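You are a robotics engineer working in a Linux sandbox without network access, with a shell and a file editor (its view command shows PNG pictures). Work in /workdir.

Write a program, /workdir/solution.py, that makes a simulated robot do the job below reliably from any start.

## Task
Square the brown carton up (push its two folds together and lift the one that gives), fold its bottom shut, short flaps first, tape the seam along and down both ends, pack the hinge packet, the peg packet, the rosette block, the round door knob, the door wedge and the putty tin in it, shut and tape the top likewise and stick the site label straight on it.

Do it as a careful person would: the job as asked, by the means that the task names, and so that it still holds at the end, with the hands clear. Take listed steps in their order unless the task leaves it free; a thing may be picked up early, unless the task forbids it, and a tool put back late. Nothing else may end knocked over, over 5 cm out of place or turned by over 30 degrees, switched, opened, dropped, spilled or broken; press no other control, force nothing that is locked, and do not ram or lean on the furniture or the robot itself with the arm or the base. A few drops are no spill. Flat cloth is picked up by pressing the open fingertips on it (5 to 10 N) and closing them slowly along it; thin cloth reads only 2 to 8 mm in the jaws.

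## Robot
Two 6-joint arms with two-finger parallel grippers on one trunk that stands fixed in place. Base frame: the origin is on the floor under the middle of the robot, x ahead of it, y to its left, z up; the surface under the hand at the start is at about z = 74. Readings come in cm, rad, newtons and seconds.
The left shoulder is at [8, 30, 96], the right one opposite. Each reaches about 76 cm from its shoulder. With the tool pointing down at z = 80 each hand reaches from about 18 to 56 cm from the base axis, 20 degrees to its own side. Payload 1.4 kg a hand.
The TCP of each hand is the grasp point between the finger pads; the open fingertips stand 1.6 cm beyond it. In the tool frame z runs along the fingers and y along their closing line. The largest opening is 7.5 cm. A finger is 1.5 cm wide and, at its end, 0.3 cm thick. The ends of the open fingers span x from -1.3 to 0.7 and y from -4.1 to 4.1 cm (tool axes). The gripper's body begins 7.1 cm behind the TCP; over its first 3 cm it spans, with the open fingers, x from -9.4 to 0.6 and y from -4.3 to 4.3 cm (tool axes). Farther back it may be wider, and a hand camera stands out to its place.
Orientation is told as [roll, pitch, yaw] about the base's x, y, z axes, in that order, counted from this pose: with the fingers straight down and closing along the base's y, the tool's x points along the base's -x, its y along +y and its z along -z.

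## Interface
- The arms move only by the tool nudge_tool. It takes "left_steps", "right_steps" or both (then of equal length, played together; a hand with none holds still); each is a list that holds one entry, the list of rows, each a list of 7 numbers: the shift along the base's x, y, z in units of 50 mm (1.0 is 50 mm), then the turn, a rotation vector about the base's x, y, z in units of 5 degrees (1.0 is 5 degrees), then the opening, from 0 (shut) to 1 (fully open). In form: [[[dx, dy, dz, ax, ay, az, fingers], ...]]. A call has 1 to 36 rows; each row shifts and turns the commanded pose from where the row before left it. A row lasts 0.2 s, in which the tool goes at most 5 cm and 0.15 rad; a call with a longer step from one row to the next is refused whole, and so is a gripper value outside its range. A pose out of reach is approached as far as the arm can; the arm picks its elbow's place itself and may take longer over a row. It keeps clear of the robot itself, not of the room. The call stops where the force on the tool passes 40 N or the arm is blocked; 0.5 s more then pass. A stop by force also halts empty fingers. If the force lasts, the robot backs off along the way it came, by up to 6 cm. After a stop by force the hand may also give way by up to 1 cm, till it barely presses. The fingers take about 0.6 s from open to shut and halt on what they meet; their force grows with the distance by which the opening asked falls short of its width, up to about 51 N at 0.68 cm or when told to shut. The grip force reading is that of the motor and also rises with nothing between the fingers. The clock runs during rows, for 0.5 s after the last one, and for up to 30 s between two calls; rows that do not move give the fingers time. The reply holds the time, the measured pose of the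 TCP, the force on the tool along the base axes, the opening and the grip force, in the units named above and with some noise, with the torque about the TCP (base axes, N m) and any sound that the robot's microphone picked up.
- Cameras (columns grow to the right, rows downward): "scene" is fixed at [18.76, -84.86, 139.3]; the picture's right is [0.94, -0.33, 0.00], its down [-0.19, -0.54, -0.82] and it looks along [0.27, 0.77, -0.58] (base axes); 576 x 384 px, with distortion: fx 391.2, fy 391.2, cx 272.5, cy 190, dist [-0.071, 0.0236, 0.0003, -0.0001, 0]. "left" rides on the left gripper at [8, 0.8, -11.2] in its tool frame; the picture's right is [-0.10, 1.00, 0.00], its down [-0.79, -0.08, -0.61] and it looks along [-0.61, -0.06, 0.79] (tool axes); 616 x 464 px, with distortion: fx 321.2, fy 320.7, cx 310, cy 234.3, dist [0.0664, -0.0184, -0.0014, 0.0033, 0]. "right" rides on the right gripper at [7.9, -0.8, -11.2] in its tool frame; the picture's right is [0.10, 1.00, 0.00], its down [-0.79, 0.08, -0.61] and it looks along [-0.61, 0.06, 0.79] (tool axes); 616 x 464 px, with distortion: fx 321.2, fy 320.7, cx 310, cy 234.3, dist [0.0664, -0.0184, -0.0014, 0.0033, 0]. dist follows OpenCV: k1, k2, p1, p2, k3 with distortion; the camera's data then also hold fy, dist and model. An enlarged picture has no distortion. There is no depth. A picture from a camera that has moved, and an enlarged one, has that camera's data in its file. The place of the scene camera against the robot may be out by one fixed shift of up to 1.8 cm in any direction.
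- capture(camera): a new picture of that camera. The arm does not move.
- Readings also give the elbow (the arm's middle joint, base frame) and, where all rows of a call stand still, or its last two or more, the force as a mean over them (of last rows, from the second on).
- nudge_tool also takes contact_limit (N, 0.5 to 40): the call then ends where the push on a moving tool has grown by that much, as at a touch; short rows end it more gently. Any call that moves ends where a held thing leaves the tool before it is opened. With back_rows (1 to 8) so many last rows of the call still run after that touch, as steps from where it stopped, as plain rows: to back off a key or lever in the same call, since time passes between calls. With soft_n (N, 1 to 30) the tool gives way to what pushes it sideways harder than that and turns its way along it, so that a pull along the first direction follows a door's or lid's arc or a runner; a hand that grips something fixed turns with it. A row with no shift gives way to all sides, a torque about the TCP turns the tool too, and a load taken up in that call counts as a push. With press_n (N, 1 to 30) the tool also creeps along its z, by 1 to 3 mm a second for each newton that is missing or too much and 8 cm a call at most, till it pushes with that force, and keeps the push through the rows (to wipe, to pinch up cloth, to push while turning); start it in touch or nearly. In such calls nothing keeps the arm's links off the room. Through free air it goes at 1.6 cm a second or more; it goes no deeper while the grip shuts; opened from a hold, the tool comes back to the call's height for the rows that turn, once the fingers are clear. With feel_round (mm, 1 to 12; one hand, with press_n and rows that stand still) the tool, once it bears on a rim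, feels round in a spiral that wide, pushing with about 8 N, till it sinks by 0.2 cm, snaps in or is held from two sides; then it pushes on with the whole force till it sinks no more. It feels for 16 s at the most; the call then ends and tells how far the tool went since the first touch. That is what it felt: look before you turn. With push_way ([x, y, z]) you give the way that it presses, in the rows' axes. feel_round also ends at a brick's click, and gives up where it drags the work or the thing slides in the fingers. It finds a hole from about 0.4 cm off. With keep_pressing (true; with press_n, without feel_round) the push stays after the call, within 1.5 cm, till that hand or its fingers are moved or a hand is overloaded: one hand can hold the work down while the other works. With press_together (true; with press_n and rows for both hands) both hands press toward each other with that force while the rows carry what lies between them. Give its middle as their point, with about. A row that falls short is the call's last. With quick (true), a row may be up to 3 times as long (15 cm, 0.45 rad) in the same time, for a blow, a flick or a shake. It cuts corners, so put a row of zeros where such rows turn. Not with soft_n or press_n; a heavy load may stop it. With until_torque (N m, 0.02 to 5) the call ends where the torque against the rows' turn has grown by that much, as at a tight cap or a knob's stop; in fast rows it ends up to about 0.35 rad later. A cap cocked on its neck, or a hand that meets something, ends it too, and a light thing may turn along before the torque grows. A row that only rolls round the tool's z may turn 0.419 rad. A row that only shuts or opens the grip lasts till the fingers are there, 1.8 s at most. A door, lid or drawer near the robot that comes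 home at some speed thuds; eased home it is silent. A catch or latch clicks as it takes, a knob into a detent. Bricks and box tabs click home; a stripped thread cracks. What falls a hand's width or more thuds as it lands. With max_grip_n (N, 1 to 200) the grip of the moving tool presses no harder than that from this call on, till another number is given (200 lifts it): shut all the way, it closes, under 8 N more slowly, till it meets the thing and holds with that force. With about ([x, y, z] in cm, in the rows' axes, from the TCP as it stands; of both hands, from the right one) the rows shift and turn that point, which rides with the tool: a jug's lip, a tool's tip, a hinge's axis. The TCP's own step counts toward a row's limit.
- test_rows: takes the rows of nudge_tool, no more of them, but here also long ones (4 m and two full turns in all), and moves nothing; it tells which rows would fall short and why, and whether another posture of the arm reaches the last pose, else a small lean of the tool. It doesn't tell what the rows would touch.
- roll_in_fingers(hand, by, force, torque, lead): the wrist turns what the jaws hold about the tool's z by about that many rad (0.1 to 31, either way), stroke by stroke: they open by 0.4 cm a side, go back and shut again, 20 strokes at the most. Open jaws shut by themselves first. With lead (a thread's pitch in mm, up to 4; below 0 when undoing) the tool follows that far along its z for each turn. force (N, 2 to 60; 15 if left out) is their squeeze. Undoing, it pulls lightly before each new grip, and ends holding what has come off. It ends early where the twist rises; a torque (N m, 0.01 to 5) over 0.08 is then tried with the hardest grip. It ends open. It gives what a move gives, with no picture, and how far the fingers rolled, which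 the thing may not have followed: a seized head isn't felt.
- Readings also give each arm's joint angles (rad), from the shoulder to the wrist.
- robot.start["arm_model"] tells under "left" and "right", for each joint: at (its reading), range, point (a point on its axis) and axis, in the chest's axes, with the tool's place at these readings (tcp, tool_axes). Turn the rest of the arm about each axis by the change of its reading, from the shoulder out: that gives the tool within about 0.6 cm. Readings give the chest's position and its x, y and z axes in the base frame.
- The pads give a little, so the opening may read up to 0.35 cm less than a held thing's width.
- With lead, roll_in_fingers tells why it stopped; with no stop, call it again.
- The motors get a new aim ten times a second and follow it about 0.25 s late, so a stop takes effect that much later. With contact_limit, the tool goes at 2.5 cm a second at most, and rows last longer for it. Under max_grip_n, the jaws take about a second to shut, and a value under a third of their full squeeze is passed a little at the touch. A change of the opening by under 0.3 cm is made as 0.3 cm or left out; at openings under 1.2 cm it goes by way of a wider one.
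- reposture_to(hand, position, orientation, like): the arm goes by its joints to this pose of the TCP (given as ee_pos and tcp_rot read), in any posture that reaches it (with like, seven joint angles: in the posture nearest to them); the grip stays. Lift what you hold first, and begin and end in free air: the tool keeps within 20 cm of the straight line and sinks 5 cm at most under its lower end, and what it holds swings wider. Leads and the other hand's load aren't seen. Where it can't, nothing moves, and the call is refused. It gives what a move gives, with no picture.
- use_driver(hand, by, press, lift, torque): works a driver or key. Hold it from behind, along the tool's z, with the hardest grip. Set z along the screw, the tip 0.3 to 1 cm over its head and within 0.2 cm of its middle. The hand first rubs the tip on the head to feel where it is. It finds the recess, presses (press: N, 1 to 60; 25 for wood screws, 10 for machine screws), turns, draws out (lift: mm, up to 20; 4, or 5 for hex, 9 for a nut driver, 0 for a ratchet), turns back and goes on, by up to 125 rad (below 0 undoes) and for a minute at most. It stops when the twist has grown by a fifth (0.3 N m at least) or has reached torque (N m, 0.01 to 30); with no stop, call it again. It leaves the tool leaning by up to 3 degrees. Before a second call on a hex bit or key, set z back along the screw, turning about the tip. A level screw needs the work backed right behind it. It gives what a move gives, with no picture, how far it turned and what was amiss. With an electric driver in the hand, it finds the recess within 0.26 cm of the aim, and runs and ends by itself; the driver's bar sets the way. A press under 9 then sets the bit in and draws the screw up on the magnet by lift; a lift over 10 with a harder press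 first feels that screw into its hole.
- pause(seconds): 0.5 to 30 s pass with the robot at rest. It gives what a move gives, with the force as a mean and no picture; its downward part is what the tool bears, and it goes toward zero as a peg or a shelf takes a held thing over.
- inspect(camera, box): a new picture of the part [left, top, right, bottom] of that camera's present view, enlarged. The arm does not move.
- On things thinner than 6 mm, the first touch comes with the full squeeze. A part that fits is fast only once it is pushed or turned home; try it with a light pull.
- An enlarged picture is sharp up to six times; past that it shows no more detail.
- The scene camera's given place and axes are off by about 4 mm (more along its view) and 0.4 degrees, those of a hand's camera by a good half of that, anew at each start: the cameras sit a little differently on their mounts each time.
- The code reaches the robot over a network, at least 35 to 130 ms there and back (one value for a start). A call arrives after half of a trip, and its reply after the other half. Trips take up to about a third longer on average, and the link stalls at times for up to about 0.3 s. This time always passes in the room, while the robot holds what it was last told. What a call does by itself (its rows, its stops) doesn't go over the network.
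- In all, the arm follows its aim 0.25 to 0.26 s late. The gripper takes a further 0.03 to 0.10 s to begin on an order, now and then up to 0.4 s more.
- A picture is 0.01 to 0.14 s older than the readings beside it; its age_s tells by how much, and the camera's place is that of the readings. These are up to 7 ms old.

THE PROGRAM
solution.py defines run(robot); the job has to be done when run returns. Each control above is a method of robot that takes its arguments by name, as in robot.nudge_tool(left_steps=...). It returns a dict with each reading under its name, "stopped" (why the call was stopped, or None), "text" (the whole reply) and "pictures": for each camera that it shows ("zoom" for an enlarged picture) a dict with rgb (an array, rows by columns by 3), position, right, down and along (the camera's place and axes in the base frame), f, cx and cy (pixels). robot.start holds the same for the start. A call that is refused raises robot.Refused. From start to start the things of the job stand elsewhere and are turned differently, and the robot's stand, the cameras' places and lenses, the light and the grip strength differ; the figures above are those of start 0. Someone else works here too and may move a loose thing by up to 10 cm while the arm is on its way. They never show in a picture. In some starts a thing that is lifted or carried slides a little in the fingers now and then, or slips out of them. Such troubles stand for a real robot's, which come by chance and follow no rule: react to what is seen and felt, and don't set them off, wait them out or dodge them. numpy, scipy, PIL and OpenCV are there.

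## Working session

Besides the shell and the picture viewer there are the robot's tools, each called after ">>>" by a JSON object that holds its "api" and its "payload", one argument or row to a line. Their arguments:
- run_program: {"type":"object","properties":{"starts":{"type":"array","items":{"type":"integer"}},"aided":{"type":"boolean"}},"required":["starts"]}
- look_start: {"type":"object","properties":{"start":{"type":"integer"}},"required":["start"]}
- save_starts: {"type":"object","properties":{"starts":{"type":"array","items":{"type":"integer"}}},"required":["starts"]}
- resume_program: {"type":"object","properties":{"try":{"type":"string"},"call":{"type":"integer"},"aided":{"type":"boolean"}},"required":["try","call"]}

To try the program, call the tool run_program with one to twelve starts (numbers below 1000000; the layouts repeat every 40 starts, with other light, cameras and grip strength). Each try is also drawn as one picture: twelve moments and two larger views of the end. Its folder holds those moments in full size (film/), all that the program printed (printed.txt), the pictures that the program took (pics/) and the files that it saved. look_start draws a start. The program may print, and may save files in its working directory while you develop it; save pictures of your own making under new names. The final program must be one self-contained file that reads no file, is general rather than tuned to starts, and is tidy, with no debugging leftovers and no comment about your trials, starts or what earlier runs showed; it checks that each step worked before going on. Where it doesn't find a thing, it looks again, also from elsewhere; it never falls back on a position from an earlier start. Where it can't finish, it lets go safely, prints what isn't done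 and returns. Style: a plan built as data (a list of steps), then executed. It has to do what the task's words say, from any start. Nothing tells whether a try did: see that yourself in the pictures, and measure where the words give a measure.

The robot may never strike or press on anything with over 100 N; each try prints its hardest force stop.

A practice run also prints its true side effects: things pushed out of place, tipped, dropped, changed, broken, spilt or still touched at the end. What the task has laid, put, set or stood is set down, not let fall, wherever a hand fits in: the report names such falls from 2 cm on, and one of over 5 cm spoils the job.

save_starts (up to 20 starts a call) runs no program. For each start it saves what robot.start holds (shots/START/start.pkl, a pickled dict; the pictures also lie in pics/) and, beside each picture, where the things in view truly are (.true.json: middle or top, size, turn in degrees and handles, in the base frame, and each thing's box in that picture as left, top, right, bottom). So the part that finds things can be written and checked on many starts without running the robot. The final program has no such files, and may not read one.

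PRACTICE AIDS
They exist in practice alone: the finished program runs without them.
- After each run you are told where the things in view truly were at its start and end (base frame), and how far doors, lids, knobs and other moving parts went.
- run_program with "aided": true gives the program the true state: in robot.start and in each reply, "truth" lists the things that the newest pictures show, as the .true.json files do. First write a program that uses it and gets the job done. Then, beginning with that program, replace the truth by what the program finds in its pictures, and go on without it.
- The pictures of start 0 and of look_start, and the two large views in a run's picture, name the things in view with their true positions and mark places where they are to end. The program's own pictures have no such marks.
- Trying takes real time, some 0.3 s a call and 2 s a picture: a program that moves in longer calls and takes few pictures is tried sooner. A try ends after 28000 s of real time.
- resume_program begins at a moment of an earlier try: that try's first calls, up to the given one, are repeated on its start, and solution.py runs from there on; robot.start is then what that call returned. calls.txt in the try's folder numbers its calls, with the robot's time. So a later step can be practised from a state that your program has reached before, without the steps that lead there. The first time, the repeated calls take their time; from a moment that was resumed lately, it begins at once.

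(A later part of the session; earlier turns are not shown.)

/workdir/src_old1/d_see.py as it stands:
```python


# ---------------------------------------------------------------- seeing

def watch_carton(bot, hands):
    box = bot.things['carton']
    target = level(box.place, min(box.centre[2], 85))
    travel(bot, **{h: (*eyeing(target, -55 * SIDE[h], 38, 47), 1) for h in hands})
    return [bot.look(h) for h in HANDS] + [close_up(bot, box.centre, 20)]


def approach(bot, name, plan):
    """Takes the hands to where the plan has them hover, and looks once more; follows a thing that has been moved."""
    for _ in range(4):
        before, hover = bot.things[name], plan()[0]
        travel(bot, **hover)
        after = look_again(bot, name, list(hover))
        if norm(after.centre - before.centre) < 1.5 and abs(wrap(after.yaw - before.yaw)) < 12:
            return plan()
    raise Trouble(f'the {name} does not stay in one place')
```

```bash
cd /workdir; cat src/d_see.py; cat src/d_fit.py
```

```text
# ---------------------------------------------------------------- finding the things

CELL = 0.4
AHEAD, ACROSS = np.arange(12, 80, CELL), np.arange(-76, 76, CELL)
BENDS = {'skew': vec(15, 0, 0, 0, 0), 'short flaps': vec(0, 20, 20, 0, 0), 'long flaps': vec(0, 0, 0, 15, 15)}


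def table_tones(views):
    """The tones of the table in one camera's pictures: of all that lies on it, it is the plainest."""
    grid = sheet(line(40, 66, 27), line(-45, 60, 100), TABLE)
    seen = np.vstack([tones(view.sample(view.rgb, grid))[view.sample(view.free, grid) > 250] for view in views])
    middle = np.median(seen[seen[:, 1] - seen[:, 2] < np.median(seen[:, 1] - seen[:, 2])], 0)
    for _ in range(3):
        middle = np.median(seen[norm(seen[:, 1:] - middle[1:]) < 0.07], 0)
    return middle


def best_fit(guesses, views, spread, others):
    """The best fit from several first guesses, each in the pictures that show it best; none may lie in another thing."""
    faces, best = [other.shape()[0] for other in others], (guesses[0], -1.0)
    for guess in guesses:
        probe = Probe(guess)
        ranked = sorted(views, key=lambda view: -probe.weights(guess, view, faces)[0].sum() / norm(guess.centre - view.eye))
        thing, merit = fit(guess, ranked[:5], spread, others)
        if merit > best[1] and all(other.block().distance(level(thing.centre, TABLE + 0.3)) > 0 for other in others):
            best = thing, merit
    return best


class Survey:
    """Pictures of the whole table, merged into views from above."""

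    def __init__(self, views):
        self.views, self.tops = views, {}

    def from_above(self, height):
        """The tones that most pictures agree on at a height, on a level grid; not a number where none shows it."""
        if height not in self.tops:
            grid, layers = sheet(AHEAD, ACROSS, TABLE + height), []
            for view in self.views:
                shown = (norm(grid - view.eye) < 3 * (view.eye[2] - TABLE - height)) & (view.sample(view.free, grid) > 250)
                layers.append(np.where(shown[..., None], tones(view.sample(view.rgb, grid)) - view.table, np.nan))
            self.tops[height] = np.ma.median(np.ma.masked_invalid(layers), 0).filled(np.nan)
        return self.tops[height]

    def edges(self):
        """How near the table comes to the robot, and how far it goes to the right and to the left."""
        def onset(strip, count):
            return np.argmax(np.convolve(strip, [1] * 8 + [-1] * 8, 'same')[:count])

        bare = np.nan_to_num(likeness(self.from_above(0), 'table'), nan=-1) > 0
        front = np.mean([AHEAD[onset(bare[:, np.abs(ACROSS - y) < 10].mean(1), 75)] for y in (-35, 35)])
        strip = bare[(AHEAD > front + 2) & (AHEAD < 70)].mean(0)
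        return front, ACROSS[onset(strip, 85)], ACROSS[-1 - onset(strip[::-1], 70)]

    def patches(self, height, paint, size, allowed):
        """The middles of the patches that best suit a paint, the best one first."""
        like = np.nan_to_num(likeness(self.from_above(height), paint), nan=-1).astype(np.float32)
        like, grid = cv2.GaussianBlur(like, (0, 0), size / 3 / CELL) - 3 * ~allowed, sheet(AHEAD, ACROSS, TABLE)
        for _ in range(4):
            middle = grid[np.unravel_index(like.argmax(), like.shape)]
            like[norm(grid - middle) < size + 2] = -9
            yield middle

    def guesses(self, name, allowed):
        """For each likely place of a thing, the ways in which it may lie there."""
        if name == 'carton':
            return ([Carton(p, 8, -90, -88)] for p in self.patches(0, 'card', 22, allowed))
        if name == 'gun':
            return ([Thing(SIZES[name], p - turn(Z, yaw) @ ROLL, yaw, name=name) for yaw in range(0, 360, 90)]
                    for p in self.patches(4, 'orange', 9, allowed))
        if name == 'feeder':
            return ([Thing(SIZES[name], p, yaw, name=name) for yaw in (-20, 15)]
                    for p in self.patches(7.5, 'white', 8, allowed & (ACROSS < -15) & (AHEAD < 70)[:, None]))
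        return ([Thing(SIZES[name], p, yaw, name=name) for yaw in range(0, TURNS[name], 90) or [0]]
                for p in self.patches(2.3, SHAPES[name][0][2][0], 4, allowed))

    def seek(self, name, others, edges):
        """Finds a thing anywhere on the table by its paint; returns it with the merit of its fit."""
        grid, (front, right, left) = sheet(AHEAD, ACROSS, TABLE), edges
        x, y = grid[..., 0], grid[..., 1]
        allowed = np.all([x > front, x < 77, y > right, y < left] + [other.block().distance(grid) > 0.5 for other in others], 0)
        fits = []
        for guesses in self.guesses(name, allowed):
            fits.append(best_fit(guesses, self.views, [2, 2, 25 * bool(TURNS.get(name, 1))], others))
            if fits[-1][1] > 0.1:
                break
        return max(fits, key=lambda found: found[1])


def others_than(bot, name):
    return [thing for other, thing in bot.things.items() if other != name]


def look_round(bot, hands, shift):
    """New pictures of the whole table, from those postures of the survey, shifted a little, that are free."""
    views = []
    for degrees in SURVEY:
        poses = {h: posture(h, np.add(degrees, [shift, 0, -abs(shift), 0, 0, 0])) for h in hands}
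        poses = {h: (*pose, 1) for h, pose in poses.items() if clearance(bot, h, pose, 7.5, blocks_of(bot)) > 3}
        if poses:
            travel(bot, **poses)
            views += [bot.look(h) for h in poses]
    travel(bot, **{h: (*posture(h, REST), 1) for h in hands})
    return views


def take_stock(bot):
    """Finds the edges of the table and all things of the job."""
    survey = Survey(bot.known.pop('survey'))
    edges = bot.known['edges'] = survey.edges()
    bot.known['work place'] = vec(np.clip(edges[0] + 9, 39, 45), 0, TABLE)
    for name in ('carton', 'gun', 'feeder', *ITEMS):
        for shift in (0, -12, 10):
            survey = Survey(survey.views + look_round(bot, HANDS, shift)) if shift else survey
            thing, merit = survey.seek(name, others_than(bot, name), edges)
            seen(bot, name, thing, merit)
            if merit > 0:
                break
        require(merit > 0, f'the {name} is not found')
        bot.things[name] = thing


def refit(bot, name, views, bends=()):
    """Looks for a thing where it is expected and, since it may have been moved, round about. True if it is there."""
    thing, others = bot.things[name], others_than(bot, name)
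    give = sum((BENDS[bend] for bend in bends), np.r_[0, 4 * (thing.upper < 80)] * (thing.skew > -80)) if name == 'carton' else []
    turns = bool(TURNS.get(name, 1))
    fits = [best_fit([thing], views, np.r_[shift, shift, angle * turns, give], others) for shift, angle in ((1.5, 6), (5, 16))]
    thing, merit = max(fits, key=lambda found: found[1])
    seen(bot, name, thing, merit, views)
    if merit > 0:
        bot.things[name] = thing
    return merit > 0


def watch(bot, name, hands, aside):
    """Takes the hands to where their cameras see a thing well, and takes a picture with each."""
    thing, blocks, goals = bot.things[name], blocks_of(bot), {}
    target = level(thing.centre, min(thing.centre[2], 85))
    for h in hands:
        if name == 'carton':
            bearing, slope, distance = -55 * SIDE[h], 38, 47
        else:
            bearing, slope, distance = heading(target - vec(6, 30 * SIDE[h], 0)), 60, 36
        options = [(eyeing(target, bearing + aside + 15 * i, slope + 10 * j, distance + 6 * k), i * i + j * j + k * k)
                   for i in range(-2, 3) for j in range(-2, 3) for k in (-1, 0, 1, 2)]
        options.sort(key=lambda option: option[1] + 200 * max(0, 0.1 - joints(h, *option[0])[1]))
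        goals[h] = (*max(options[:30], key=lambda option: min(3, clearance(bot, h, option[0], 7.5, blocks)))[0], 1)
    travel(bot, **goals)
    return [bot.look(h) for h in hands]


def find(bot, name, *bends, hands=HANDS):
    """Finds a thing anew: from where it is best seen, then from other sides, then all over the table."""
    views = []
    for aside in (0, 25, -25):
        views += watch(bot, name, hands, aside)
        if refit(bot, name, views, bends):
            return bot.things[name]
    require(name != 'carton', 'the carton is not where and as it should be')
    thing, merit = Survey(look_round(bot, hands, 0)).seek(name, others_than(bot, name), bot.known['edges'])
    require(merit > 0, f'the {name} is not found')
    bot.things[name] = thing
    return thing


def approach(bot, name, plan):
    """Takes the hands to where the plan has them hover, and looks once more; follows a thing that has been moved."""
    for _ in range(4):
        before, hover = bot.things[name], plan()[0]
        travel(bot, **hover)
        if not refit(bot, name, [bot.look(h) for h in hover]):
            find(bot, name, hands=list(hover))
            travel(bot, **plan()[0])
        after = bot.things[name]
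        if norm(after.centre - before.centre) < 1.5 and abs(wrap(after.yaw - before.yaw, TURNS.get(name, 360) or 1)) < 12:
            return plan()
    raise Trouble(f'the {name} does not stay in one place')


# ---------------------------------------------------------------- fitting shapes to pictures

# Each paint: its tones less those of the table, then how much its brightness, strength and hue may differ.
PAINTS = {'table': (-0.1, 0.001, 0, 0.45, 0.06, 0.07), 'card': (0.0, 0.092, -0.168, 1.1, 0.135, 0.06),
          'blue': (-0.15, -0.35, 0.45, 1.0, 0.35, 0.2), 'green': (-0.3, -0.42, -0.23, 1.0, 0.3, 0.17),
          'mahogany': (-0.3, 0.24, -0.16, 0.8, 0.13, 0.065), 'orange': (-0.3, 0.3, -0.62, 1.0, 0.3, 0.12),
          'pine': (0.3, 0.07, -0.16, 0.6, 0.1, 0.05), 'red': (-0.15, 0.65, -0.07, 1.0, 0.45, 0.13),
          'black': (-0.85, 0.01, 0.02, 0.5, 0.12, 0.12), 'white': (0.7, -0.07, 0.1, 0.35, 0.08, 0.08)}


def tones(rgb):
    """Brightness, redness and blueness of each pixel, on a scale of logarithms."""
    r, g, b = np.moveaxis(np.log(np.asarray(rgb, np.float32) + 6), -1, 0)
    return np.stack([(r + g + b) / 3, r - g, b - g], -1)


def edge_field(view):
    """Each edge of a picture as a thin line of vectors that tell its strength and twice its direction."""
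    image = cv2.GaussianBlur(tones(view.rgb) * np.float32([1, 2, 2]), (0, 0), 1.2)
    dx, dy = (np.int16(cv2.Sobel(image, -1, *order) * 500) for order in ((1, 0), (0, 1)))
    gx, gy = dx.astype(np.float32), dy.astype(np.float32)
    field = np.stack([(gy * gy - gx * gx).sum(-1), (-2 * gx * gy).sum(-1)], -1)
    faint = max(130.0, 2.5 * np.sqrt(np.median(norm(field)[view.free > 0])))
    lines = (cv2.Canny(dx, dy, 0.4 * faint, 0.6 * faint, L2gradient=True) > 0) & (view.free > 0)
    return np.float32(field / (norm(field) + faint ** 2)[..., None] * lines[..., None])


def likeness(tone, paint):
    """From -1 to 1: how well tones, counted from those of the table, suit a paint."""
    middle, leeway = np.reshape(PAINTS[paint], (2, 3))
    off = (tone - np.float32(middle)) @ np.float32(turn(X, heading(middle[1:])) / leeway)
    return 2 / (1 + (off ** 2).sum(-1) ** 2) - 1


def first_hit(eye, points, faces):
    """How far toward each point the line of sight gets before it meets a face (1: at the point)."""
    rays, sides = points - eye, np.cross(faces - eye, np.roll(faces, -1, 1) - eye)
    within = (rays @ sides.reshape(-1, 3).T).reshape(len(rays), -1, 4)
    normals = np.cross(faces[:, 2] - faces[:, 0], faces[:, 3] - faces[:, 1])
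    share = ((faces[:, 0] - eye) * normals).sum(-1) / (rays @ normals.T + 1e-9)
    return np.where(((within >= 0).all(-1) | (within <= 0).all(-1)) & (share > 0), share, np.inf).min(-1)


class Probe:
    """Short strokes on the edges of a thing and spots on its faces, with which pictures are tested for it."""

    def __init__(self, thing):
        faces, edges, paints = thing.shape()
        self.step = np.clip(norm(edges[:, 1] - edges[:, 0]).sum() / 300, 0.8, 2.0)
        counts = np.ceil(norm(edges[:, 1] - edges[:, 0]) / self.step).astype(int)
        self.edge = np.repeat(np.arange(len(edges)), counts)
        self.share = np.concatenate([(np.arange(n) + 0.5) / n for n in counts])[:, None]
        shares = (0.12, 0.5, 0.88) if len(faces) < 25 else (0.25, 0.75)
        self.blend = np.array([((1 - u) * (1 - v), u * (1 - v), u * v, (1 - u) * v) for u in shares for v in shares])
        self.paints = np.repeat(paints, len(self.blend))
        self.length = (norm(edges[:, 1] - edges[:, 0]) / np.maximum(counts, 1))[self.edge]

    def points(self, thing):
        """The middles of the strokes, a point a little along each, and the spots."""
        faces, edges, _ = thing.shape()
        a, b = edges[self.edge].transpose(1, 0, 2)
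        middles = a + (b - a) * self.share
        return np.vstack([middles, middles + (b - a) * 0.02, (self.blend @ faces).reshape(-1, 3)])

    def weights(self, thing, view, others):
        """How much each stroke and spot counts in a picture, and which strokes lie on the thing's outline."""
        faces, n = thing.shape()[0], len(self.edge)
        points = self.points(thing)
        rays = points - view.eye
        shown = first_hit(view.eye, points, np.vstack([faces, *others])) > 1 - 0.1 / norm(rays)
        shown &= view.sample(view.free, points[None])[0] > 0
        across = np.cross(points[n:2 * n] - points[:n], rays[:n])
        seen = norm(across) / (norm(points[n:2 * n] - points[:n]) * norm(rays[:n]) + 1e-9)
        across *= 0.5 / (norm(across)[:, None] + 1e-9)
        outline = np.any([np.isinf(first_hit(view.eye, points[:n] + s * across, faces)) for s in (1, -1)], 0)
        normals = np.repeat(np.cross(faces[:, 2] - faces[:, 0], faces[:, 3] - faces[:, 1]), len(self.blend), 0)
        area = np.abs((normals * rays[2 * n:]).sum(-1)) / norm(rays[2 * n:])
        return shown[:n] * seen * self.length * np.where(outline, 1, 0.6), shown[2 * n:] * area * self.paints.astype(bool), outline

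    def test(self, view, points, blur, strokes, spots):
        """For many placings of the points: how well each chosen stroke meets an edge and each spot its paint."""
        n, width = len(self.edge), max(0.9, blur * view.lens[0, 0] / norm(points[0].mean(0) - view.eye))
        pixels = np.nan_to_num(view.project(points[:, np.r_[strokes, strokes + n, spots + 2 * n]]), nan=-99).astype(np.float32)
        at, along, spot = np.split(pixels, [len(strokes), 2 * len(strokes)], 1)
        way = (along - at).view(np.complex64)[..., 0] ** 2
        field = view.blurred('edges', width, at) * 2.5 * width
        met = np.clip((field[..., 0] * way.real + field[..., 1] * way.imag) / (np.abs(way) + 1e-12), -0.3, 1)
        suited = np.zeros(spot.shape[:2])
        for paint in set(self.paints[spots]):
            suited[:, self.paints[spots] == paint] = view.blurred(paint, width, spot[:, self.paints[spots] == paint])
        return met, suited


class Merit(float):
    def __new__(cls, edges, paint, length):
        merit = float.__new__(cls, min(edges - 0.22, (paint - 0.45) / 2, (length - 8) / 40) + 0.1 * (edges + paint - 1))
        merit.parts = np.round([edges, paint, length], 2)
        return merit


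def fit(thing, views, spread, others=(), paint=1.0):
    """Shifts, turns and bends a thing, by about the given spreads, till it best suits the pictures.

    Returns it with its merit, which is above 0 where enough of its outline shows as edges and of its faces in their paint.
    """
    probe, chance, spread = Probe(thing), np.random.default_rng(1), np.r_[spread, np.zeros(8 - len(spread))]
    free, others = np.flatnonzero(spread), [other.shape()[0] for other in others]
    crowd = chance.normal(size=(2000, 8)) * spread * chance.choice([0.2, 0.5, 1], (2000, 1))
    best = crowd[0] = np.zeros(8)
    for blur in np.geomspace(np.clip(spread[0] / 3, 0.6, 1.6), 0.1, 13):
        now, change = thing.varied(best), crowd - best
        base = probe.points(now)
        terms, ways, unit_ = [np.ones(len(crowd))], [base], np.zeros(8)
        for k in free:
            if k < 2:
                terms, ways, unit_[k] = terms + [change[:, k]], ways + [0 * base + np.eye(3)[k]], 1
            else:
                half, whole = (probe.points(now.varied(np.eye(8)[k] * angle)) - base for angle in (20, 40))
                sine, bow = np.tensordot(np.linalg.inv([[sin(a), 1 - cos(a)] for a in (20, 40)]), [half, whole], 1)
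                terms, ways = terms + [sin(change[:, k]), 1 - cos(change[:, k])], ways + [sine, bow]
                unit_[k] = 90 / max(norm(sine).max(), 2.0)
        points = np.tensordot(np.float32(terms).T, np.float32(ways), 1)
        edges, faces, totals = np.zeros((len(crowd), 2)), np.zeros(len(crowd)), np.full(3, 1e-6)
        for view in views:
            on_edges, on_faces, outline = probe.weights(now, view, others)
            strokes, spots = np.flatnonzero(on_edges), np.flatnonzero(on_faces * paint)
            if len(strokes):
                met, suited = probe.test(view, points, blur, strokes, spots)
                weights = np.column_stack([on_edges, on_edges * outline])[strokes]
                edges, faces, totals = edges + met @ weights, faces + suited @ on_faces[spots], totals + [*weights.sum(0), on_faces.sum()]
        score = edges[:, 0] / totals[0] + paint * faces / totals[2] - 0.004 * ((crowd[:, free] / spread[free]) ** 2).sum(1)
        order = np.argsort(-score)
        best, merit = crowd[order[0]], Merit(edges[order[0], 1] / totals[1], (1 + faces[order[0]] / totals[2]) / 2, totals[1])
        steps = chance.normal(size=(300, 8)) * (chance.random((300, 8)) < 0.55) * unit_ * blur * chance.choice([0.3, 0.8, 2], (300, 1))
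        steps[:, 4:] += chance.normal(size=(300, 4)) * spread[4:] * (chance.random((300, 4)) < 0.08)
        crowd = np.vstack([crowd[order[:10]], crowd[order[np.int32(chance.exponential(40 * blur, 300)) % 300]] + steps])
    return thing.varied(best), merit
```

```bash
cd /workdir; cat dev/aid.py dev/truth.py dev/dry.py dev/l.sh dev/ed.py dev/lays.py
```

```text
# ================================================================ DEV ONLY
import builtins, copy, glob, pickle, time, traceback
np.set_printoptions(precision=2, suppress=True, linewidth=170, legacy='1.25')
DRY = globals().get('DRY', False)
LOG = open('log.txt', 'w')
import sys, types
SOL = sys.modules['sol'] = types.ModuleType('sol')
for _c in (Thing, Carton): _c.__module__ = 'sol'; setattr(SOL, _c.__name__, _c)
def note(*a):
    builtins.print(*[round(float(v), 2) if isinstance(v, (float, np.floating)) else v for v in a], file=LOG, flush=True)
class Proxy:
    def __init__(s, robot):
        s.robot, s.start, s.Refused = robot, robot.start, robot.Refused
        s.truth, s.fresh, s.calls, s.last, s.t, s.reply = {}, {}, 0, 0, robot.start['t'], robot.start
        s.take(robot.start)
    def take(s, r):
        if r.get('truth'):
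            s.fresh = {t['name']: t for t in r['truth']}; s.truth.update(s.fresh)
        if 'left_ee_pos' in r:
            s.t, s.last, s.reply = r['t'], s.calls, r
            odd = [l for l in r['text'].split('\n') if l and not l.startswith(('t:', 'left_', 'right_', 'chest', 'stops so far', 'left joints allow', 'right joints allow'))]
            if odd: note('   !! t=%.0f' % s.t, ' | '.join(odd)[:240], '||', r['stopped'] or '')
        return r
    def __getattr__(s, name):
        def call(**k):
            s.calls += 1
            return s.take(getattr(s.robot, name)(**k))
        return call
VIEWS = []
class DevBot(Bot):
    def look(b, camera):
        v = Bot.look(b, camera)
        v.truth, v.t, v.tag, v.sum = b.robot.fresh, b.robot.t, b.known.get('tag'), int(v.rgb.sum())
        VIEWS.append(v)
        for old in VIEWS[22:-8]: old.maps = {}
        return v
    def solve(b, hand, p, R, opening):
        if DRY: DRY(b, hand, p, R, opening)
        return Bot.solve(b, hand, p, R, opening) if not DRY else joints(hand, p, R)[0]
def show(b, tag='', hands=HANDS):
    if DRY: return
    for h in hands:
        a = b.arm[h]; p, R = a.pose(); r = b.robot.reply
        note(f"[{tag}] t={b.robot.t:.0f} {h[0]} p={p.round(1)} dp={(p - a.aim[0]).round(1)} dR={np.degrees(rotvec(R @ a.aim[1].T)).round(0)} P={a.felt().round(1)} op={a.opening} q={np.degrees(a.angles()).round().astype(int)} lag={np.degrees(joints(h, *a.sent)[0] + a.offset - a.angles()).round().astype(int)}")
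def light(v):
    w = copy.copy(v); w.rgb = w.free = w.maps = None; w.shape = v.rgb.shape if v.rgb is not None else v.shape
    return w.__dict__
def dev_play(robot, plan):
    P = Proxy(robot); b = DevBot(P); first = 0; snaps = {}
    if P.t > .2:
        found = [(abs(t - P.t) + sum(norm(v['at'][h] - b.arm[h].read_at[0]) for h in HANDS), -i, t, f)
                 for i, f in enumerate(sorted(glob.glob('/workdir/runs/*/index.pkl'))) for t, v in pickle.load(open(f, 'rb')).items()]
        gap, _, t, f = min(found); S = pickle.load(open(f.replace('index', 'state'), 'rb'))[t]
        note('resumed', f, t, gap, S['name'])
        for h in HANDS: b.arm[h].__dict__.update(S['arms'][h])
        b.known, first, P.calls, P.truth = S['known'], S['k'] + 1, S['call'], {**S['truth'], **P.truth}
        b.things = S['things']
        first = globals().get('FIRST', first)
    try:
        for k, (step, *args) in list(enumerate(plan))[first:]:
            b.known['tag'] = step.__name__; t0 = time.process_time()
            step(b, *args)
            note(f'== {k} {step.__name__} t={P.t:.1f} call={P.last} cpu={time.process_time() - t0:.0f}')
            if DRY: DRY(b, None, step.__name__); continue
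            known = {n: v for n, v in b.known.items() if n != 'survey'}
            snaps[P.t] = copy.deepcopy(dict(at={h: b.arm[h].read_at[0] for h in HANDS}, arms={h: b.arm[h].__dict__ for h in HANDS}, known=known, things=b.things, k=k, name=step.__name__, call=P.last, truth=P.truth))
    except Exception as e:
        note('FAILED in', k, step.__name__, 't=%.0f' % P.t, repr(e), '' if isinstance(e, Trouble) else traceback.format_exc()[-600:], '|', ' < '.join(f'{f.name}:{f.lineno}' for f in traceback.extract_tb(e.__traceback__)[:0:-1]))
        if DRY: builtins.print('FAILED in', step.__name__, traceback.format_exc()[-700:] if not isinstance(e, Trouble) else e)
        else: show(b, 'fail'); P.capture(camera='scene')
    if not DRY:
        pickle.dump(snaps, open('state.pkl', 'wb')); pickle.dump({t: dict(at=v['at']) for t, v in snaps.items()}, open('index.pkl', 'wb'))
        pickle.dump(dict(views=[light(v) for v in VIEWS], truth=P.truth, offset={h: b.arm[h].offset for h in HANDS}), open('views.pkl', 'wb'))


# ================================================================ DEV: truth stand-ins
def true_carton(P, like):
    return true_carton_(P.fresh, like) or true_carton_(P.truth, like)
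def true_carton_(T, like):
    """Carton from the truth, labelled like the expected one."""
    T = {tuple(n.split()[2:]): t for n, t in T.items() if n.startswith('brown carton') and 'inside' not in n}
    sk = [t['now'] if 'back' not in n else 180 - t['now'] for n, t in T.items() if n[-1:] == ('wall',)]
    skew = (np.mean(sk) if sk else like.skew + 90) - 90
    names = ('left', 'right', 'front', 'back')
    ang = lambda end: [T[(w, end, 'flap')]['now'] if (w, end, 'flap') in T else np.nan for w in names]
    c = Carton((0, 0), 0, 0, skew, np.nan_to_num(ang('bottom')), np.nan_to_num(ang('top')))
    own = c.own_panels().mean(1)
    keys = [('left', 'wall'), ('right', 'wall'), (), ('back', 'wall')] + [(w, e, 'flap') for e in ('bottom', 'top') for w in names]
    use = [i for i, k in enumerate(keys) if k in T]
    if len(use) < 3: return None
    A, B = own[use], np.array([T[keys[i]]['centre'] for i in use])
    C = Rotation.align_vectors(B - B.mean(0), A - A.mean(0))[0].as_matrix(); m = B.mean(0) - C @ A.mean(0)
    best = None
    for F, order in ((np.eye(3), [0, 1, 2, 3]), (np.diag([-1., -1, 1]), [1, 0, 3, 2]), (np.diag([-1., 1, -1]), [0, 1, 3, 2]), (np.diag([1., -1, -1]), [1, 0, 2, 3])):
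        fit = np.trace(like.axes.T @ C @ F)
        if best is None or fit > best[0]: best = (fit, F, order)
    _, F, order = best; C = C @ F; flip = F[2, 2] < 0
    up, lo = [np.array(ang(e))[order] for e in (('top', 'bottom') if flip else ('bottom', 'top'))]
    out = Carton(m, heading(C[:, 1]) - 90, like.pitch, -skew if flip else skew, np.where(np.isnan(up), like.upper, up), np.where(np.isnan(lo), like.lower, lo))
    out.yaw = wrap(out.yaw)
    return out, m[2] - out.centre[2], np.degrees(norm(rotvec(out.axes.T @ C)))
def tell(c, dz=0, tilt=0):
    return f'xy={c.place[:2].round(1)} yaw={c.yaw:.0f} skew={c.skew:.0f} up={c.upper.round().astype(int)} lo={c.lower.round().astype(int)}' + (f' DZ={dz:.1f} TILT={tilt:.0f}' if abs(dz) > .3 or tilt > 2.5 else '')
def spy(bot, tag, hands=()):
    if DRY: return
    r = true_carton(bot.robot, bot.things['carton']) if bot.robot.truth else None
    note(f'   <{tag}> t={bot.robot.t:.0f}', tell(to_robot(bot, r[0]), *r[1:]) if r else '', 'op', bot.left.opening, bot.right.opening)
    if hands: show(bot, tag, hands)
ALIAS = {'gun': 'blue tape gun', 'feeder': 'site label'}
def true_thing(T, name):
    t = T.get(ALIAS.get(name, name))
    if not t: return None
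    p = vec(*t['centre'])
    if name == 'feeder': return Thing(SIZES[name], p + turn(Z, t['yaw'] + 90) @ X, t['yaw'] + 90, name=name)
    return Thing(SIZES[name], p, t['yaw'], t['foot_top_z'][0], name=name)
def to_robot(bot, t):
    tf = bot.known.get('tf', NONE); F = turn(Z, tf[2])
    if isinstance(t, Carton): return t.but(place=F @ t.place + vec(*tf[:2], 0), yaw=t.yaw + tf[2])
    return Thing(t.size, F @ t.centre + vec(*tf[:2], 0), t.yaw + tf[2], t.foot, t.name)
def seen(bot, name, thing, merit, views=()):
    for v in views: v.expect, v.found, v.name = bot.things[name], thing, name
    s, P = '', bot.robot
    if name == 'carton':
        r = true_carton(P, thing) if P.truth else None
        if not r and 'brown carton' in P.truth and not views:
            c = P.truth['brown carton']; r = Carton(vec(*c['centre']) + 8.5 * turn(Z, c['yaw']) @ X, c['yaw'] + 90, -90, -88), 0, 0
        if r and 'tf' not in bot.known:
            d = wrap(thing.yaw - r[0].yaw); bot.known['tf'] = np.r_[(thing.place - turn(Z, d) @ r[0].place)[:2], d]; note('tf', bot.known['tf'], 'edges', np.round(bot.known['edges']))
        if r:
            t = to_robot(bot, r[0]); s = f' | err {(thing.place - t.place)[:2].round(1)} {wrap(thing.yaw - t.yaw):.0f} sk {thing.skew - t.skew:.0f} fl {(thing.upper - t.upper).round().astype(int)} lo {t.lower.round().astype(int)}' + (f' DZ={r[1]:.1f} TILT={r[2]:.0f}' if abs(r[1]) > .3 or r[2] > 2.5 else '')
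        return note(f'   seen {tell(thing).split(" lo=")[0]} m={merit:.2f}{getattr(merit, "parts", "")}{s}')
    t = true_thing(P.truth, name)
    if t:
        t = to_robot(bot, t); e = thing.centre - t.centre; a = wrap(thing.yaw - t.yaw, TURNS.get(name, 360) or 1e-3); s = f' | err {e[:2].round(1)} {a:.0f}'
        if not views and norm(e) < 1 and abs(a) < 5 and merit > 0.03: return
    elif not views and merit > 0.03: return
    note(f'   seen {name} {thing.centre[:2].round(1)} {thing.yaw:.0f} m={merit:.2f}{getattr(merit, "parts", "")}{s}')
def spy_gun(bot, tag):
    if DRY or 'blue tape gun' not in bot.robot.truth: return
    g = bot.robot.truth['blue tape gun']; tf = bot.known['tf']; M = lambda p: turn(Z, tf[2]) @ vec(*p) + vec(*tf[:2], 0); c = M(g['centre']); fresh = '' if 'blue tape gun' in bot.robot.fresh else 'STALE'
    if 'gun' in bot.things: return note(f'   <{tag}>', fresh, 'off', (c - bot.things['gun'].centre).round(1), 'yaw', wrap(g['yaw'] + tf[2] - bot.things['gun'].yaw), 'tilt', g['tilt'])
    p, R = bot.right.pose(); shift, axes = bot.known['gun in hand']; G = R @ axes; o = p + R @ shift
    d = M(g['handles'][0]) - c; r = np.cross(unit(G @ vec(-9.3, -1.74, 0)), unit(d)); true = c + spin(r) @ G @ ROLLER
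    box = bot.things['carton']; top = box.centre + (WALL + CARD) * Z; t = true_carton(bot.robot, box)
    note(f'   <{tag}> t={bot.robot.t:.0f}', fresh, 'centre err', (G.T @ (c - o)).round(1), 'rot', np.degrees(G.T @ r).round(), *(('roller', (box.axes.T @ (true - top)).round(1), 'P', bot.right.felt().round(), tell(to_robot(bot, t[0]), *t[1:])) if G[2, 0] < -.7 else ()))
"""dry run: python3 dev/dry.py exp.py layouts... -> reach margins and gaps per step"""
import sys,glob,pickle,json,os,numpy as np
os.makedirs('/workdir/tmp/dry',exist_ok=True); exp=os.path.abspath(sys.argv[1]); os.chdir('/workdir/tmp/dry')
W=[]
def DRY(b,hand,p,R=None,opening=None):
    if hand is None:
        if W:
            m=min(W,key=lambda w:w[0]); g=min(W,key=lambda w:w[1]); c=min(W,key=lambda w:w[2][0]); out=[]
            if m[0]<.04: out.append(f'margin {m[0]:.2f} {m[3][0]} {m[4].round()} q={np.degrees(m[5]).round()} L{m[6]}')
            if g[1]<0.5: out.append(f'arms {g[1]:.1f} L{g[6]}')
            if c[2][0]<0.7: out.append(f'{c[2][1]} {c[2][0]:.1f} {c[3][0]} {c[4].round()} L{c[6]}')
            if out: print(f'  {K} {p}:',' | '.join(out))
        W.clear(); return
    q,mg=joints(hand,p,R); B=body(hand,q,7.5*opening); AT[hand]=B; o='left' if hand=='right' else 'right'
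    H=np.vstack([B,moved(b.arm[hand].held,p,R)]); f=sys._getframe()
    while f.f_code.co_name in('DRY','solve','move','go','both'): f=f.f_back
    cl=[(room(B[:-3],[PLATFORM]),'platform')]+[(room(H,[t.block()]),n) for n,t in b.things.items() if n!='carton' and not (n==b.known.get('target'))]
    W.append((mg,gap(B,AT[o]) if o in AT else 9,min(cl),hand,p,q,f'{f.f_code.co_name}:{f.f_lineno-f.f_code.co_firstlineno}'+(f'<{f.f_back.f_code.co_name}' if f.f_code.co_name=='travel' else '')))
AT={}
exec(''.join(open(f).read() for f in sorted(glob.glob('/workdir/src/*.py'))+['/workdir/dev/aid.py','/workdir/dev/truth.py',exp]))
class Fake:
    Refused=Exception
    def __init__(s,k):
        s.start=pickle.load(open(f'/workdir/shots/{k}/start.pkl','rb')); s.r={k:v for k,v in s.start.items() if k!='pictures'}; s.r.update(text='',stopped=None); T={}
        for c in('scene','left','right'):
            for t in json.load(open(f'/workdir/shots/{k}/pics/000_{c}.true.json'))['things']: T[t['name']]=t
        for d in sorted(glob.glob(f'/workdir/runs/*_start{k}/views.pkl'))[:1]:
            for v in pickle.load(open(d,'rb'))['views'][:22]: T.update({n:t for n,t in v['truth'].items() if n not in T})
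        if 'label feeder' not in T:
            l=T['site label']; T['label feeder']=dict(l,name='label feeder',centre=vec(*l['centre'])+2.6*turn(Z,l['yaw']+90)@X)
        if 'blue tape gun' not in T: T['blue tape gun']=dict(name='blue tape gun',centre=[T['brown carton']['centre'][0]+3,T['brown carton']['centre'][1]-39,76.9],yaw=0,foot_top_z=[74])
        s.start['truth']=list(T.values()); s.pose={h:read_pose(s.r,h) for h in HANDS}
    def nudge_tool(s,**k):
        for h in HANDS:
            for row in k.get(h+'_steps',[[]])[0]:
                p,R=s.pose[h]; s.pose[h]=(p+5*vec(*row[:3]),spin(np.radians(5*vec(*row[3:6])))@R); s.r[h+'_opening']=max(row[6]*7.5,.27)
            s.r[h+'_ee_pos']=s.pose[h][0]; s.r[h+'_tcp_rot']=Rotation.from_matrix(s.pose[h][1]@DOWN).as_euler('xyz')
        s.r['t']+=.5+.2*max(len(k.get(h+'_steps',[[]])[0]) for h in HANDS); return dict(s.r)
    def pause(s,seconds): s.r['t']+=seconds; return dict(s.r)
def calibrate(b): to_posture(b,REST)
def require(c,m):
    if not c and any(w in m for w in ('free way','no room','reach')): print('  ',K,'REQ',m,sys._getframe(1).f_lineno,sys._getframe(3).f_code.co_name,sys._getframe(3).f_lineno)
def refit(*a): return True
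def take_stock(bot):
    T=bot.robot.truth; c=T['brown carton']
    bot.things['carton']=Carton(vec(*c['centre'])+8.5*turn(Z,c['yaw'])@X,c['yaw']+90,-90,-88)
    for n in SIZES:
        t=true_thing(T,n)
        if t: bot.things[n]=t
    e=[25,36,35,23,23.5,24,28.5,18,31,35,25,29,21,24,23.5,24,29,21,21,23][K]; r={5:-51,2:-53,7:-50,9:-50}.get(K,-58)
    bot.known['edges']=(e,r,r+124); bot.known['work place']=vec(np.clip(e+9,39,45),0,TABLE)
DevBot.look=lambda *a,**k:None
Arm.pose=lambda s:getattr(s,'aim',None) or chain(s.hand,s.angles())[:2]
Bot.settle=lambda *a:None
for K in (map(int,sys.argv[2:]) if sys.argv[2:] else range(20)):
    AT.clear(); W.clear(); f=Fake(K); run(f)
print('t',round(f.r['t']))
#!/bin/bash
# dev/l.sh [run number] [from pattern] : logs of the last run
cd /workdir/runs; n=${1:-$(ls | tail -1 | cut -c1-3)}; for d in ${n}_*; do echo "#### $d"; if [ -n "$2" ]; then sed -n "/$2/,\$p" $d/log.txt; else cat $d/log.txt; fi | grep -v '^   !! t=[0-9]* heard: rip || *$' | cut -c1-${W:-230}; done
def sub(f,*pairs):
    f='/workdir/'+f; s=open(f).read()
    for a,b in zip(pairs[::2],pairs[1::2]):
        assert s.count(a)==1,(f,a,s.count(a)); s=s.replace(a,b)
    open(f,'w').write(s)
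def redo(f,name,text):
    """replace a top-level def"""
    import re
    f='/workdir/'+f; s=open(f).read(); m=re.search(r'^(def|class) '+name+r'\b.*?(?=^\S|\Z)',s,re.S|re.M); assert m,name
    tail=s[m.end():]; open(f,'w').write(s[:m.start()]+text.strip('\n')+('\n\n\n' if tail else '\n')+tail)
import sys; sys.path.insert(0,'/workdir/dev')
from off import *
def layout(k):
    T={}
    for c in('scene','left','right'):
        for t in json.load(open(f'/workdir/shots/{k}/pics/000_{c}.true.json'))['things']: T[t['name']]=t
    for d in sorted(glob.glob(f'/workdir/runs/*_start{k}/views.pkl'))[:1]:
        for v in pickle.load(open(d,'rb'))['views'][:22]: T.update({n:t for n,t in v['truth'].items() if n not in T})
    return T
if __name__=='__main__':
  for k in range(20):
    T=layout(k); s=f'{k:2d}'
    for n in ITEMS:
        if n in T:
            p=vec(*T[n]['centre'])-vec(6,30,0); s+=f" {n[:3]} {norm(p[:2]):.0f}@{heading(p):.0f}"+(f"/{abs(wrap(T[n]['yaw']-heading(p),TURNS[n] if TURNS[n]<360 else 180)):.0f}" if TURNS[n] else '')
    l=T['site label']; p=vec(*l['centre'])-vec(6,-30,0); f=T.get('carton leaflet')
    print(s,f"| lab {norm(p[:2]):.0f}@{heading(p):.0f}/{l['yaw']+90-heading(p):.0f}", f"leaf {np.round(f['centre'][:2])} {f['yaw']:.0f}" if f else '')
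```

```bash
cd /workdir; cat src/e_carton.py
```

```text
# ---------------------------------------------------------------- making up the carton

def reach(hand, poses):
    return min(joints(hand, *pose[:2])[1] for pose in poses)


def first_in_reach(hand, options, poses_of):
    """The first option whose poses are well within reach, or else the best one."""
    return max(options, key=lambda option: min(0.15, reach(hand, poses_of(option))))


def squaring_place(bot):
    """Where the flat carton leaves the right hand room beside the feeder and the left one room before the robot."""
    flat = bot.things['carton']
    least = max(45.0, bot.known['edges'][0] + 16.7 + 7 * sin(max(flat.yaw, 0)))
    return vec(max(flat.place[0], least), min(flat.place[1], max(1.0, bot.things['feeder'].centre[1] + 39)), TABLE)


def shove_right(bot):
    """Two left fingertips push the flat carton by its left fold, on a curve that takes out some of its turn."""
    def plan():
        flat, blocks = bot.things['carton'], blocks_of(bot, 'carton')
        fold = flat.place + (LONG + SHORT + 1.3) * flat.axes[:, 1] + 0.3 * Z

        def merit(option):
            p, R = option
            return min(0.3, *(room(body('left', joints('left', p + up * Z, R)[0], 6), blocks) for up in (0, 2, 4))) + \
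                10 * min(0.1, reach('left', [(p + 5 * Z, R)]))

        tools = [turn(Z, flat.yaw) @ turn(X, roll) @ rpy(0, 0, -90) for roll in (-20, -12, -5)]
        p, R = max(((tip(fold + aside * flat.axes[:, 2], R), R) for aside in (0, 1, -1) for R in tools), key=merit)
        return dict(left=(p + 5 * Z, R, 0.8)), flat, p, R

    _, flat, p, R = approach(bot, 'carton', plan)
    bot.go('left', (p,), step=1.2, settle=2)
    way, place, yaw = [], flat.place, flat.yaw
    while place[1] > squaring_place(bot)[1] + 0.5:
        place, yaw = place - turn(Z, yaw) @ Y, yaw - np.clip(yaw, -0.8, 0.8)
        F = turn(Z, yaw - flat.yaw)
        way.append((place + F @ (p - 0.7 * flat.axes[:, 1] - flat.place), F @ R))
    show(bot, 'low', ['left']); bot.look('right')
    bot.go('left', *way, step=1, settle=1)
    show(bot, 'far', ['left']); bot.look('right'); spy(bot, 'far')
    bot.go('left', (bot.left.aim[0] + Y + 5 * Z,))
    bot.things['carton'] = flat.but(place=place, yaw=yaw)


def shove_ahead(bot):
    """A left fingertip pushes the flat carton away from the robot by the middle of its near edge."""
    def plan():
        flat = bot.things['carton']
        R = turn(Z, flat.yaw) @ turn(Y, -8) @ rpy(0, 0, -90)
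        p = tip(flat.place + (WALL + FLAP + 1.5) * flat.axes[:, 2] + 0.4 * Z, R)
        return dict(left=(p + 5 * Z, R, 1)), flat, p

    _, flat, p = approach(bot, 'carton', plan)
    ahead, distance = -flat.axes[:, 2], squaring_place(bot)[0] - flat.place[0]
    bot.go('left', (None, None, 0), (p,), step=1.2, settle=2)
    show(bot, 'low', ['left'])
    bot.go('left', (p + (distance + 1.2) * ahead,), step=1, settle=1)
    show(bot, 'far', ['left']); bot.look('right'); spy(bot, 'far')
    bot.go('left', (p + distance * ahead + 5 * Z,), step=2)
    bot.things['carton'] = flat.but(place=flat.place + distance * ahead)


def bring_carton(bot):
    """Slides the flat carton to where both hands have room to work on it."""
    for _ in range(4):
        ahead, right = np.abs(squaring_place(bot) - bot.things['carton'].place)[:2]
        if ahead < 1 and right < 3.5:
            return
        (shove_ahead if right < 3.5 else shove_right)(bot)
        find(bot, 'carton')
    raise Trouble('the flat carton is out of the way of the hands')


def prong(flat, angle, R, depth, push=0.0, down=0.0):
    """The pose at which the lower of the open right fingers bears the right fold, raised by an angle."""
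    right = -flat.axes[:, 1]
    up, out = right * cos(angle) + Z * sin(angle), right * sin(angle) - Z * cos(angle)
    hinge = flat.place + (LONG + SHORT * sin(flat.skew)) * right + CARD * Z
    corner = hinge + CARD * out + 2 * SHORT * up + 2 * flat.axes[:, 2]
    slope = max(angle, 60)
    return tip(corner - depth * (right * cos(slope) + Z * sin(slope)) + 2.5 * R[:, 1], R), R, 5 / 7.5, -push * right - down * Z


def on_ledge(flat, lean, out, z):
    """The pose of the shut left fingers at the ledge where the lower long flap of the flat carton stands out."""
    R = turn(Z, flat.yaw) @ turn(Y, -lean) @ rpy(0, 0, -90)
    p = flat.place - (1.5 + SHORT * sin(flat.skew)) * flat.axes[:, 1] + (WALL + FLAP + 0.15 + out) * flat.axes[:, 2]
    return tip(level(p, z), R), R


def press_ledge(bot, flat):
    """Feels for the table, goes in just over the lower flap till it meets the upper one, presses down and leans back."""
    def stage(lean, out, z, push=NONE):
        return *on_ledge(flat, lean, out, z), 0, push

    bot.go('left', stage(18, 1.3, TABLE), stage(18, 1.3, TABLE, -3 * Z), step=0.4, rest=1)
    table = bot.left.tips()[2]
    bot.go('left', stage(18, 1.3, table + 0.8), stage(18, 0.9, table + 0.7), step=0.5, settle=2)
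    bot.go('left', stage(18, -0.7, table + 0.7), step=0.5, settle=1)
    note('ledge', table - TABLE, bot.left.tips()[2] - table)
    bot.go('left', stage(18, -0.7, table + 0.35, -5 * Z), step=0.3)
    note('pressed', bot.left.tips()[2] - table)
    bot.go('left', stage(33, -0.8, table + 0.4, -10 * Z - 2 * flat.axes[:, 2]), turn_step=0.07)
    note('leaned', bot.left.tips()[2] - table)


def square_up(bot):
    """Pushes the right fold of the flat carton toward the left one, lifts it and bends the walls past square.

    A left fingertip holds the other side down, by the ledge where the lower long flap stands out.
    """
    def plan():
        flat = bot.things['carton']
        right, start = -flat.axes[:, 1], 90 + flat.skew
        forks = [turn(Z, flat.yaw) @ turn(X, 30) @ rpy(0, pitch) for pitch in range(-12, -56, -6)]
        RR = first_in_reach('right', forks, lambda R: [prong(flat, angle, R, 2.2) for angle in (40, 90, 139)])
        fold = prong(flat, start, RR, 0.2 + start / 20)[0]
        return dict(left=(*on_ledge(flat, 18, 1.3, TABLE + 6), 1), right=(fold + 1.5 * right + 6 * Z, RR, 1)), flat, fold

    hover, flat, fold = approach(bot, 'carton', plan)
    right, start, R = -flat.axes[:, 1], 90 + flat.skew, hover['right'][1]
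    bot.move([(*hover['left'][:2], 0), on_ledge(flat, 18, 1.3, TABLE + 1)], [(*hover['right'][:2], 5 / 7.5), (fold + 1.5 * right,)], step=1.2, settle=2)
    press_ledge(bot, flat)
    bot.go('right', (fold,), (None, None, None, -4 * right), step=0.6)
    bot.go('right', *[prong(flat, angle, R, 0.2 + angle / 20, 4.5 - angle / 25) for angle in line(start, 40, 5)], step=0.8)
    spy(bot, '40')
    bot.go('right', *[prong(flat, angle, R, 2.2, 2.5) for angle in (55, 72, 90)], step=1.5)
    spy(bot, '90')
    bot.go('right', *[prong(flat, angle, R, 2.2, 2, down) for angle, down in ((105, 1), (120, 2), (132, 4), (139, 5))], step=1.5, rest=2)
    spy(bot, '139')
    bot.go('right', *[prong(flat, angle, R, 2.2) for angle in (125, 110, 95, 80)], step=1)
    p = prong(flat, 72, R, 1.2)[0]
    bot.move([(None, None, None, NONE), on_ledge(flat, 33, 1.5, TABLE + 3.5)], [(p,), (p + 3 * right + 5 * Z,)], step=2)
    bot.things['carton'] = flat.but(place=flat.place + (SHORT * sin(flat.skew) + 1.5) * right, skew=-10.0)
    require(find(bot, 'carton', 'skew').skew > -30, 'the carton has not stayed open')


def pinch(bot, *hands):
    """Shuts the fingers on a flap; where they halt early, they get a second and a third go."""
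    for _ in range(3):
        bot.move(**{h: [(None, None, 0)] for h in hands}, rest=2)
        loose = [h for h in hands if bot.arm[h].opening > 0.6]
        if not loose:
            break
        note('loose', bot.left.opening, bot.right.opening)
        bot.move(**{h: [(None, None, min(1, bot.arm[h].opening / 7.5 + 0.15))] for h in loose}, rest=1)
    require(all(0.1 < bot.arm[h].opening < 1.2 for h in hands), 'a flap is not in the fingers')


def stand_up(bot):
    """Takes the lying carton by the flap of its roof and stands it on the far end, at the work place."""
    box = bot.things['carton']
    up, along, toward = box.axes.T
    depth = WALL + 0.35 if box.lower[0] > 45 else WALL + FLAP + 0.15

    def tool(angle, yaw):
        F = turn(Z, yaw) @ turn(Y, angle)
        return frame(F @ vec(cos(50), -sin(50), 0), F @ Z)

    start = box.centre + (SHORT + 0.1) * (up * cos(box.skew) + along * sin(box.skew)) + 10.9 * toward + 4 * along
    end = bot.known['work place'] + vec(SHORT + 0.1, 4, 0)
    first = max((20, 24, 28, 32), key=lambda angle: min(0.3, clearance(bot, 'left', (start + 4.8 * toward, tool(angle, box.yaw)), 5, [])))

    def stage(angle, lift=0.0):
        share = max(0, angle - first) / (90 - first)
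        height = TABLE + (10.9 + depth) * sin(angle) + (start[2] - TABLE) * cos(angle) * (0.93 if share else 1) + lift
        return level((start - 1.5 * toward) * (1 - share) + end * share, height), tool(max(angle, first), box.yaw * (1 - share))

    travel(bot, left=(start + 4.8 * toward, tool(first, box.yaw), 0.7))
    bot.go('left', (start,), step=2)
    spy(bot, 'at')
    bot.go('left', (start + 2 * Z, None, 0.45), stage(first - 4, 1.2), step=1, rest=1)
    spy(bot, 'lifted')
    pinch(bot, 'left')
    spy(bot, 'pinch')
    bot.go('left', *[stage(angle) for angle in (first + 8, 45, 60, 75)], stage(86, 1), step=2)
    bot.go('left', stage(90, -0.3), step=1, settle=1)
    spy(bot, 'down')
    bot.go('left', (None, None, 0.8), rest=3)
    p, R = bot.left.aim
    bot.go('left', (p + vec(-0.7, 2, 5), turn(Y, -20) @ R), (p + vec(-10, 16, 7), turn(Y, -25) @ R), step=1.5)
    bot.things['carton'] = box.but(place=bot.known['work place'], yaw=0.0, pitch=0.0)
    find(bot, 'carton', 'skew')


def true_up(bot):
    """Pinches both short flaps, racks the walls past square and back, and breaks the creases of these flaps."""
    box, place = bot.things['carton'], bot.known['work place']
    height = box.centre[2] + 10.6

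    def grip(hand, place, yaw, skew, up=0.0):
        return level(place + turn(Z, yaw) @ Y * LONG * SIDE[hand], height + up), rpy(0, -33, yaw + skew)

    def bent(hand, roll):
        (p, R), F = grip(hand, place, 0, 0), turn(X, roll)
        crease = level(p, box.centre[2] + WALL - 0.2)
        return crease + F @ (p - crease), F @ R

    travel(bot, **{h: (*grip(h, box.place, box.yaw, box.skew, 6), 1) for h in HANDS})
    bot.both(lambda h: [grip(h, box.place, box.yaw, box.skew)], step=2.5)
    pinch(bot, *HANDS)
    bot.both(lambda h: [grip(h, place, -15, 45)])
    spy(bot, 'racked')
    bot.both(lambda h: [(*grip(h, place, 0, 0), 0, -2.5 * Z)], settle=0)
    for side in (1, -1):
        bot.both(lambda h: [bent(h, side * angle * (1 if SIDE[h] == side else 0.7)) for angle in (14, 28, 40, 20, 0)], step=1.5)
        spy(bot, 'creased')
    bot.both(lambda h: [(None, None, 0.6, NONE)], rest=2)
    bot.both(lambda h: [grip(h, place, 0, 0, 6)])
    bot.things['carton'] = box.but(place=place, yaw=0.0, skew=0.0, upper=(15, 15, 0, 0))
    require(abs(find(bot, 'carton', 'skew').skew) < 9, 'the carton is not square')


def fold_short_flaps(bot, depth, hold):
    """Folds both short flaps at once, far enough past shut that they spring back to lie level."""
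    box = bot.things['carton']

    def stage(hand, angle, push=0.0, away=0.0):
        out = box.axes[:, 1] * SIDE[hand]
        R = end_on(out, np.interp(angle, [0, 90, 130, 160], [50, 45, 35, 12]))
        face = out * cos(angle) + Z * sin(angle)
        p = box.centre + out * (LONG + 0.15 + away) + Z * (WALL - 0.2) + 6.2 * (Z * cos(angle) - out * sin(angle))
        return tip(p, R), R, 1, -push * face

    travel(bot, **{h: stage(h, 0, away=3)[:3] for h in HANDS})
    bot.both(lambda h: [stage(h, angle, 5.5 * min(1, angle / 45)) for angle in np.linspace(10, depth, 10)], step=1.5)
    bot.wait(hold)
    spy(bot, 'over')
    bot.both(lambda h: [stage(h, angle) for angle in (130, 110, 90, 70, 45)], step=1.5)
    bot.things['carton'] = box.but(upper=(88, 88, 0, 0))
    require(min(find(bot, 'carton', 'skew', 'short flaps').upper[:2]) > 80, 'the short flaps have sprung back')


def fold_long_flaps(bot):
    """Bends both long flaps by their ends. The right fingers come to lie on the near flap, which frees the left hand
    to straddle the seam and hold both flaps shut."""
    box = bot.things['carton']
    goal = box.but(place=taping_place(bot), yaw=0.0, skew=0.0, upper=[90] * 4)

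    def stage(hand, angle, opening, push=0.0, share=1.0, back=0.0, up=0.0, roll=None, tilt=0.0):
        F = turn(Z, box.yaw + (goal.yaw - box.yaw) * share)
        out, side = F @ Y * SIDE[hand], -F @ X * SIDE[hand]
        lean, end, radius = {'left': (72, 9.8, 5.6), 'right': (60, 8.5, 6.0)}[hand]
        face = side * cos(angle) + Z * sin(angle)
        R = turn(np.cross(side, Z), angle if roll is None else roll) @ end_on(out, lean + tilt)
        p = box.centre + (goal.place - box.place) * share + Z * (WALL + 0.15) + side * SHORT + out * (end + back)
        p = p + (radius + up) * (Z * cos(angle) - side * sin(angle)) + CARD / 2 * face
        return tip(p, R), R, opening / 7.5, -push * face

    def straddle(angle, push=0.0, up=0.0):
        R = end_on(Y, 40)
        p = goal.centre + 8.5 * Y + Z * (WALL + CARD + 6.3 * cos(angle) + up)
        return tip(p, R), R, 2 * (SHORT + 0.1 - 6.3 * sin(angle)) / 7.5, -push * Z

    travel(bot, **{h: stage(h, 0, 6, share=0, back=4, up=2, roll=15 * (h == 'right'))[:3] for h in HANDS})
    bot.both(lambda h: [stage(h, 0, 6, share=0)], settle=1)
    pinch(bot, *HANDS)
    spy(bot, 'pinch')
    bot.both(lambda h: [stage(h, angle, 0, push, share) for angle, push, share in
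                        ((0, 0, 0.4), (12, 4, 0.5), (24, 6, 0.6), (36, 6, 0.8), (48, 5, 1))], step=1.5)
    spy(bot, '48')
    bot.go('left', stage('left', 58, 0, 7, roll=56), stage('left', 68, 0, 8, roll=58), step=1.5)
    spy(bot, 'near')
    bot.go('right', stage('right', 56, 0, 7), stage('right', 63, 0, 10), step=1.5)
    spy(bot, 'trap')
    bot.move([stage('left', 63, 1.0, roll=56), stage('left', 63, 1.0, back=3, roll=50, tilt=2)], [stage('right', 63, 0, 13)], step=1.2)
    spy(bot, 'out')
    bot.go('left', stage('left', 35, 3, back=3, up=4, roll=15, tilt=-15), straddle(60, up=4.5), step=3)
    bot.go('left', straddle(60, up=0.8), straddle(62, 6), straddle(66, 14), step=1)
    spy(bot, 'straddle')
    bot.go('right', stage('right', 63, 0.9, 2), stage('right', 63, 0.9, back=4.5), stage('right', 50, 0.9, back=6, up=3, tilt=-8), step=1.5)
    spy(bot, 'right out')
    bot.go('left', straddle(73, 15), straddle(81, 16), straddle(90, 19), step=1)
    bot.things['carton'] = goal
    require(min(find(bot, 'carton', 'skew', 'long flaps', hands=['right']).upper[2:]) > 75, 'the long flaps are not shut')
    bot.things['carton'] = bot.things['carton'].but(upper=[90] * 4)
```

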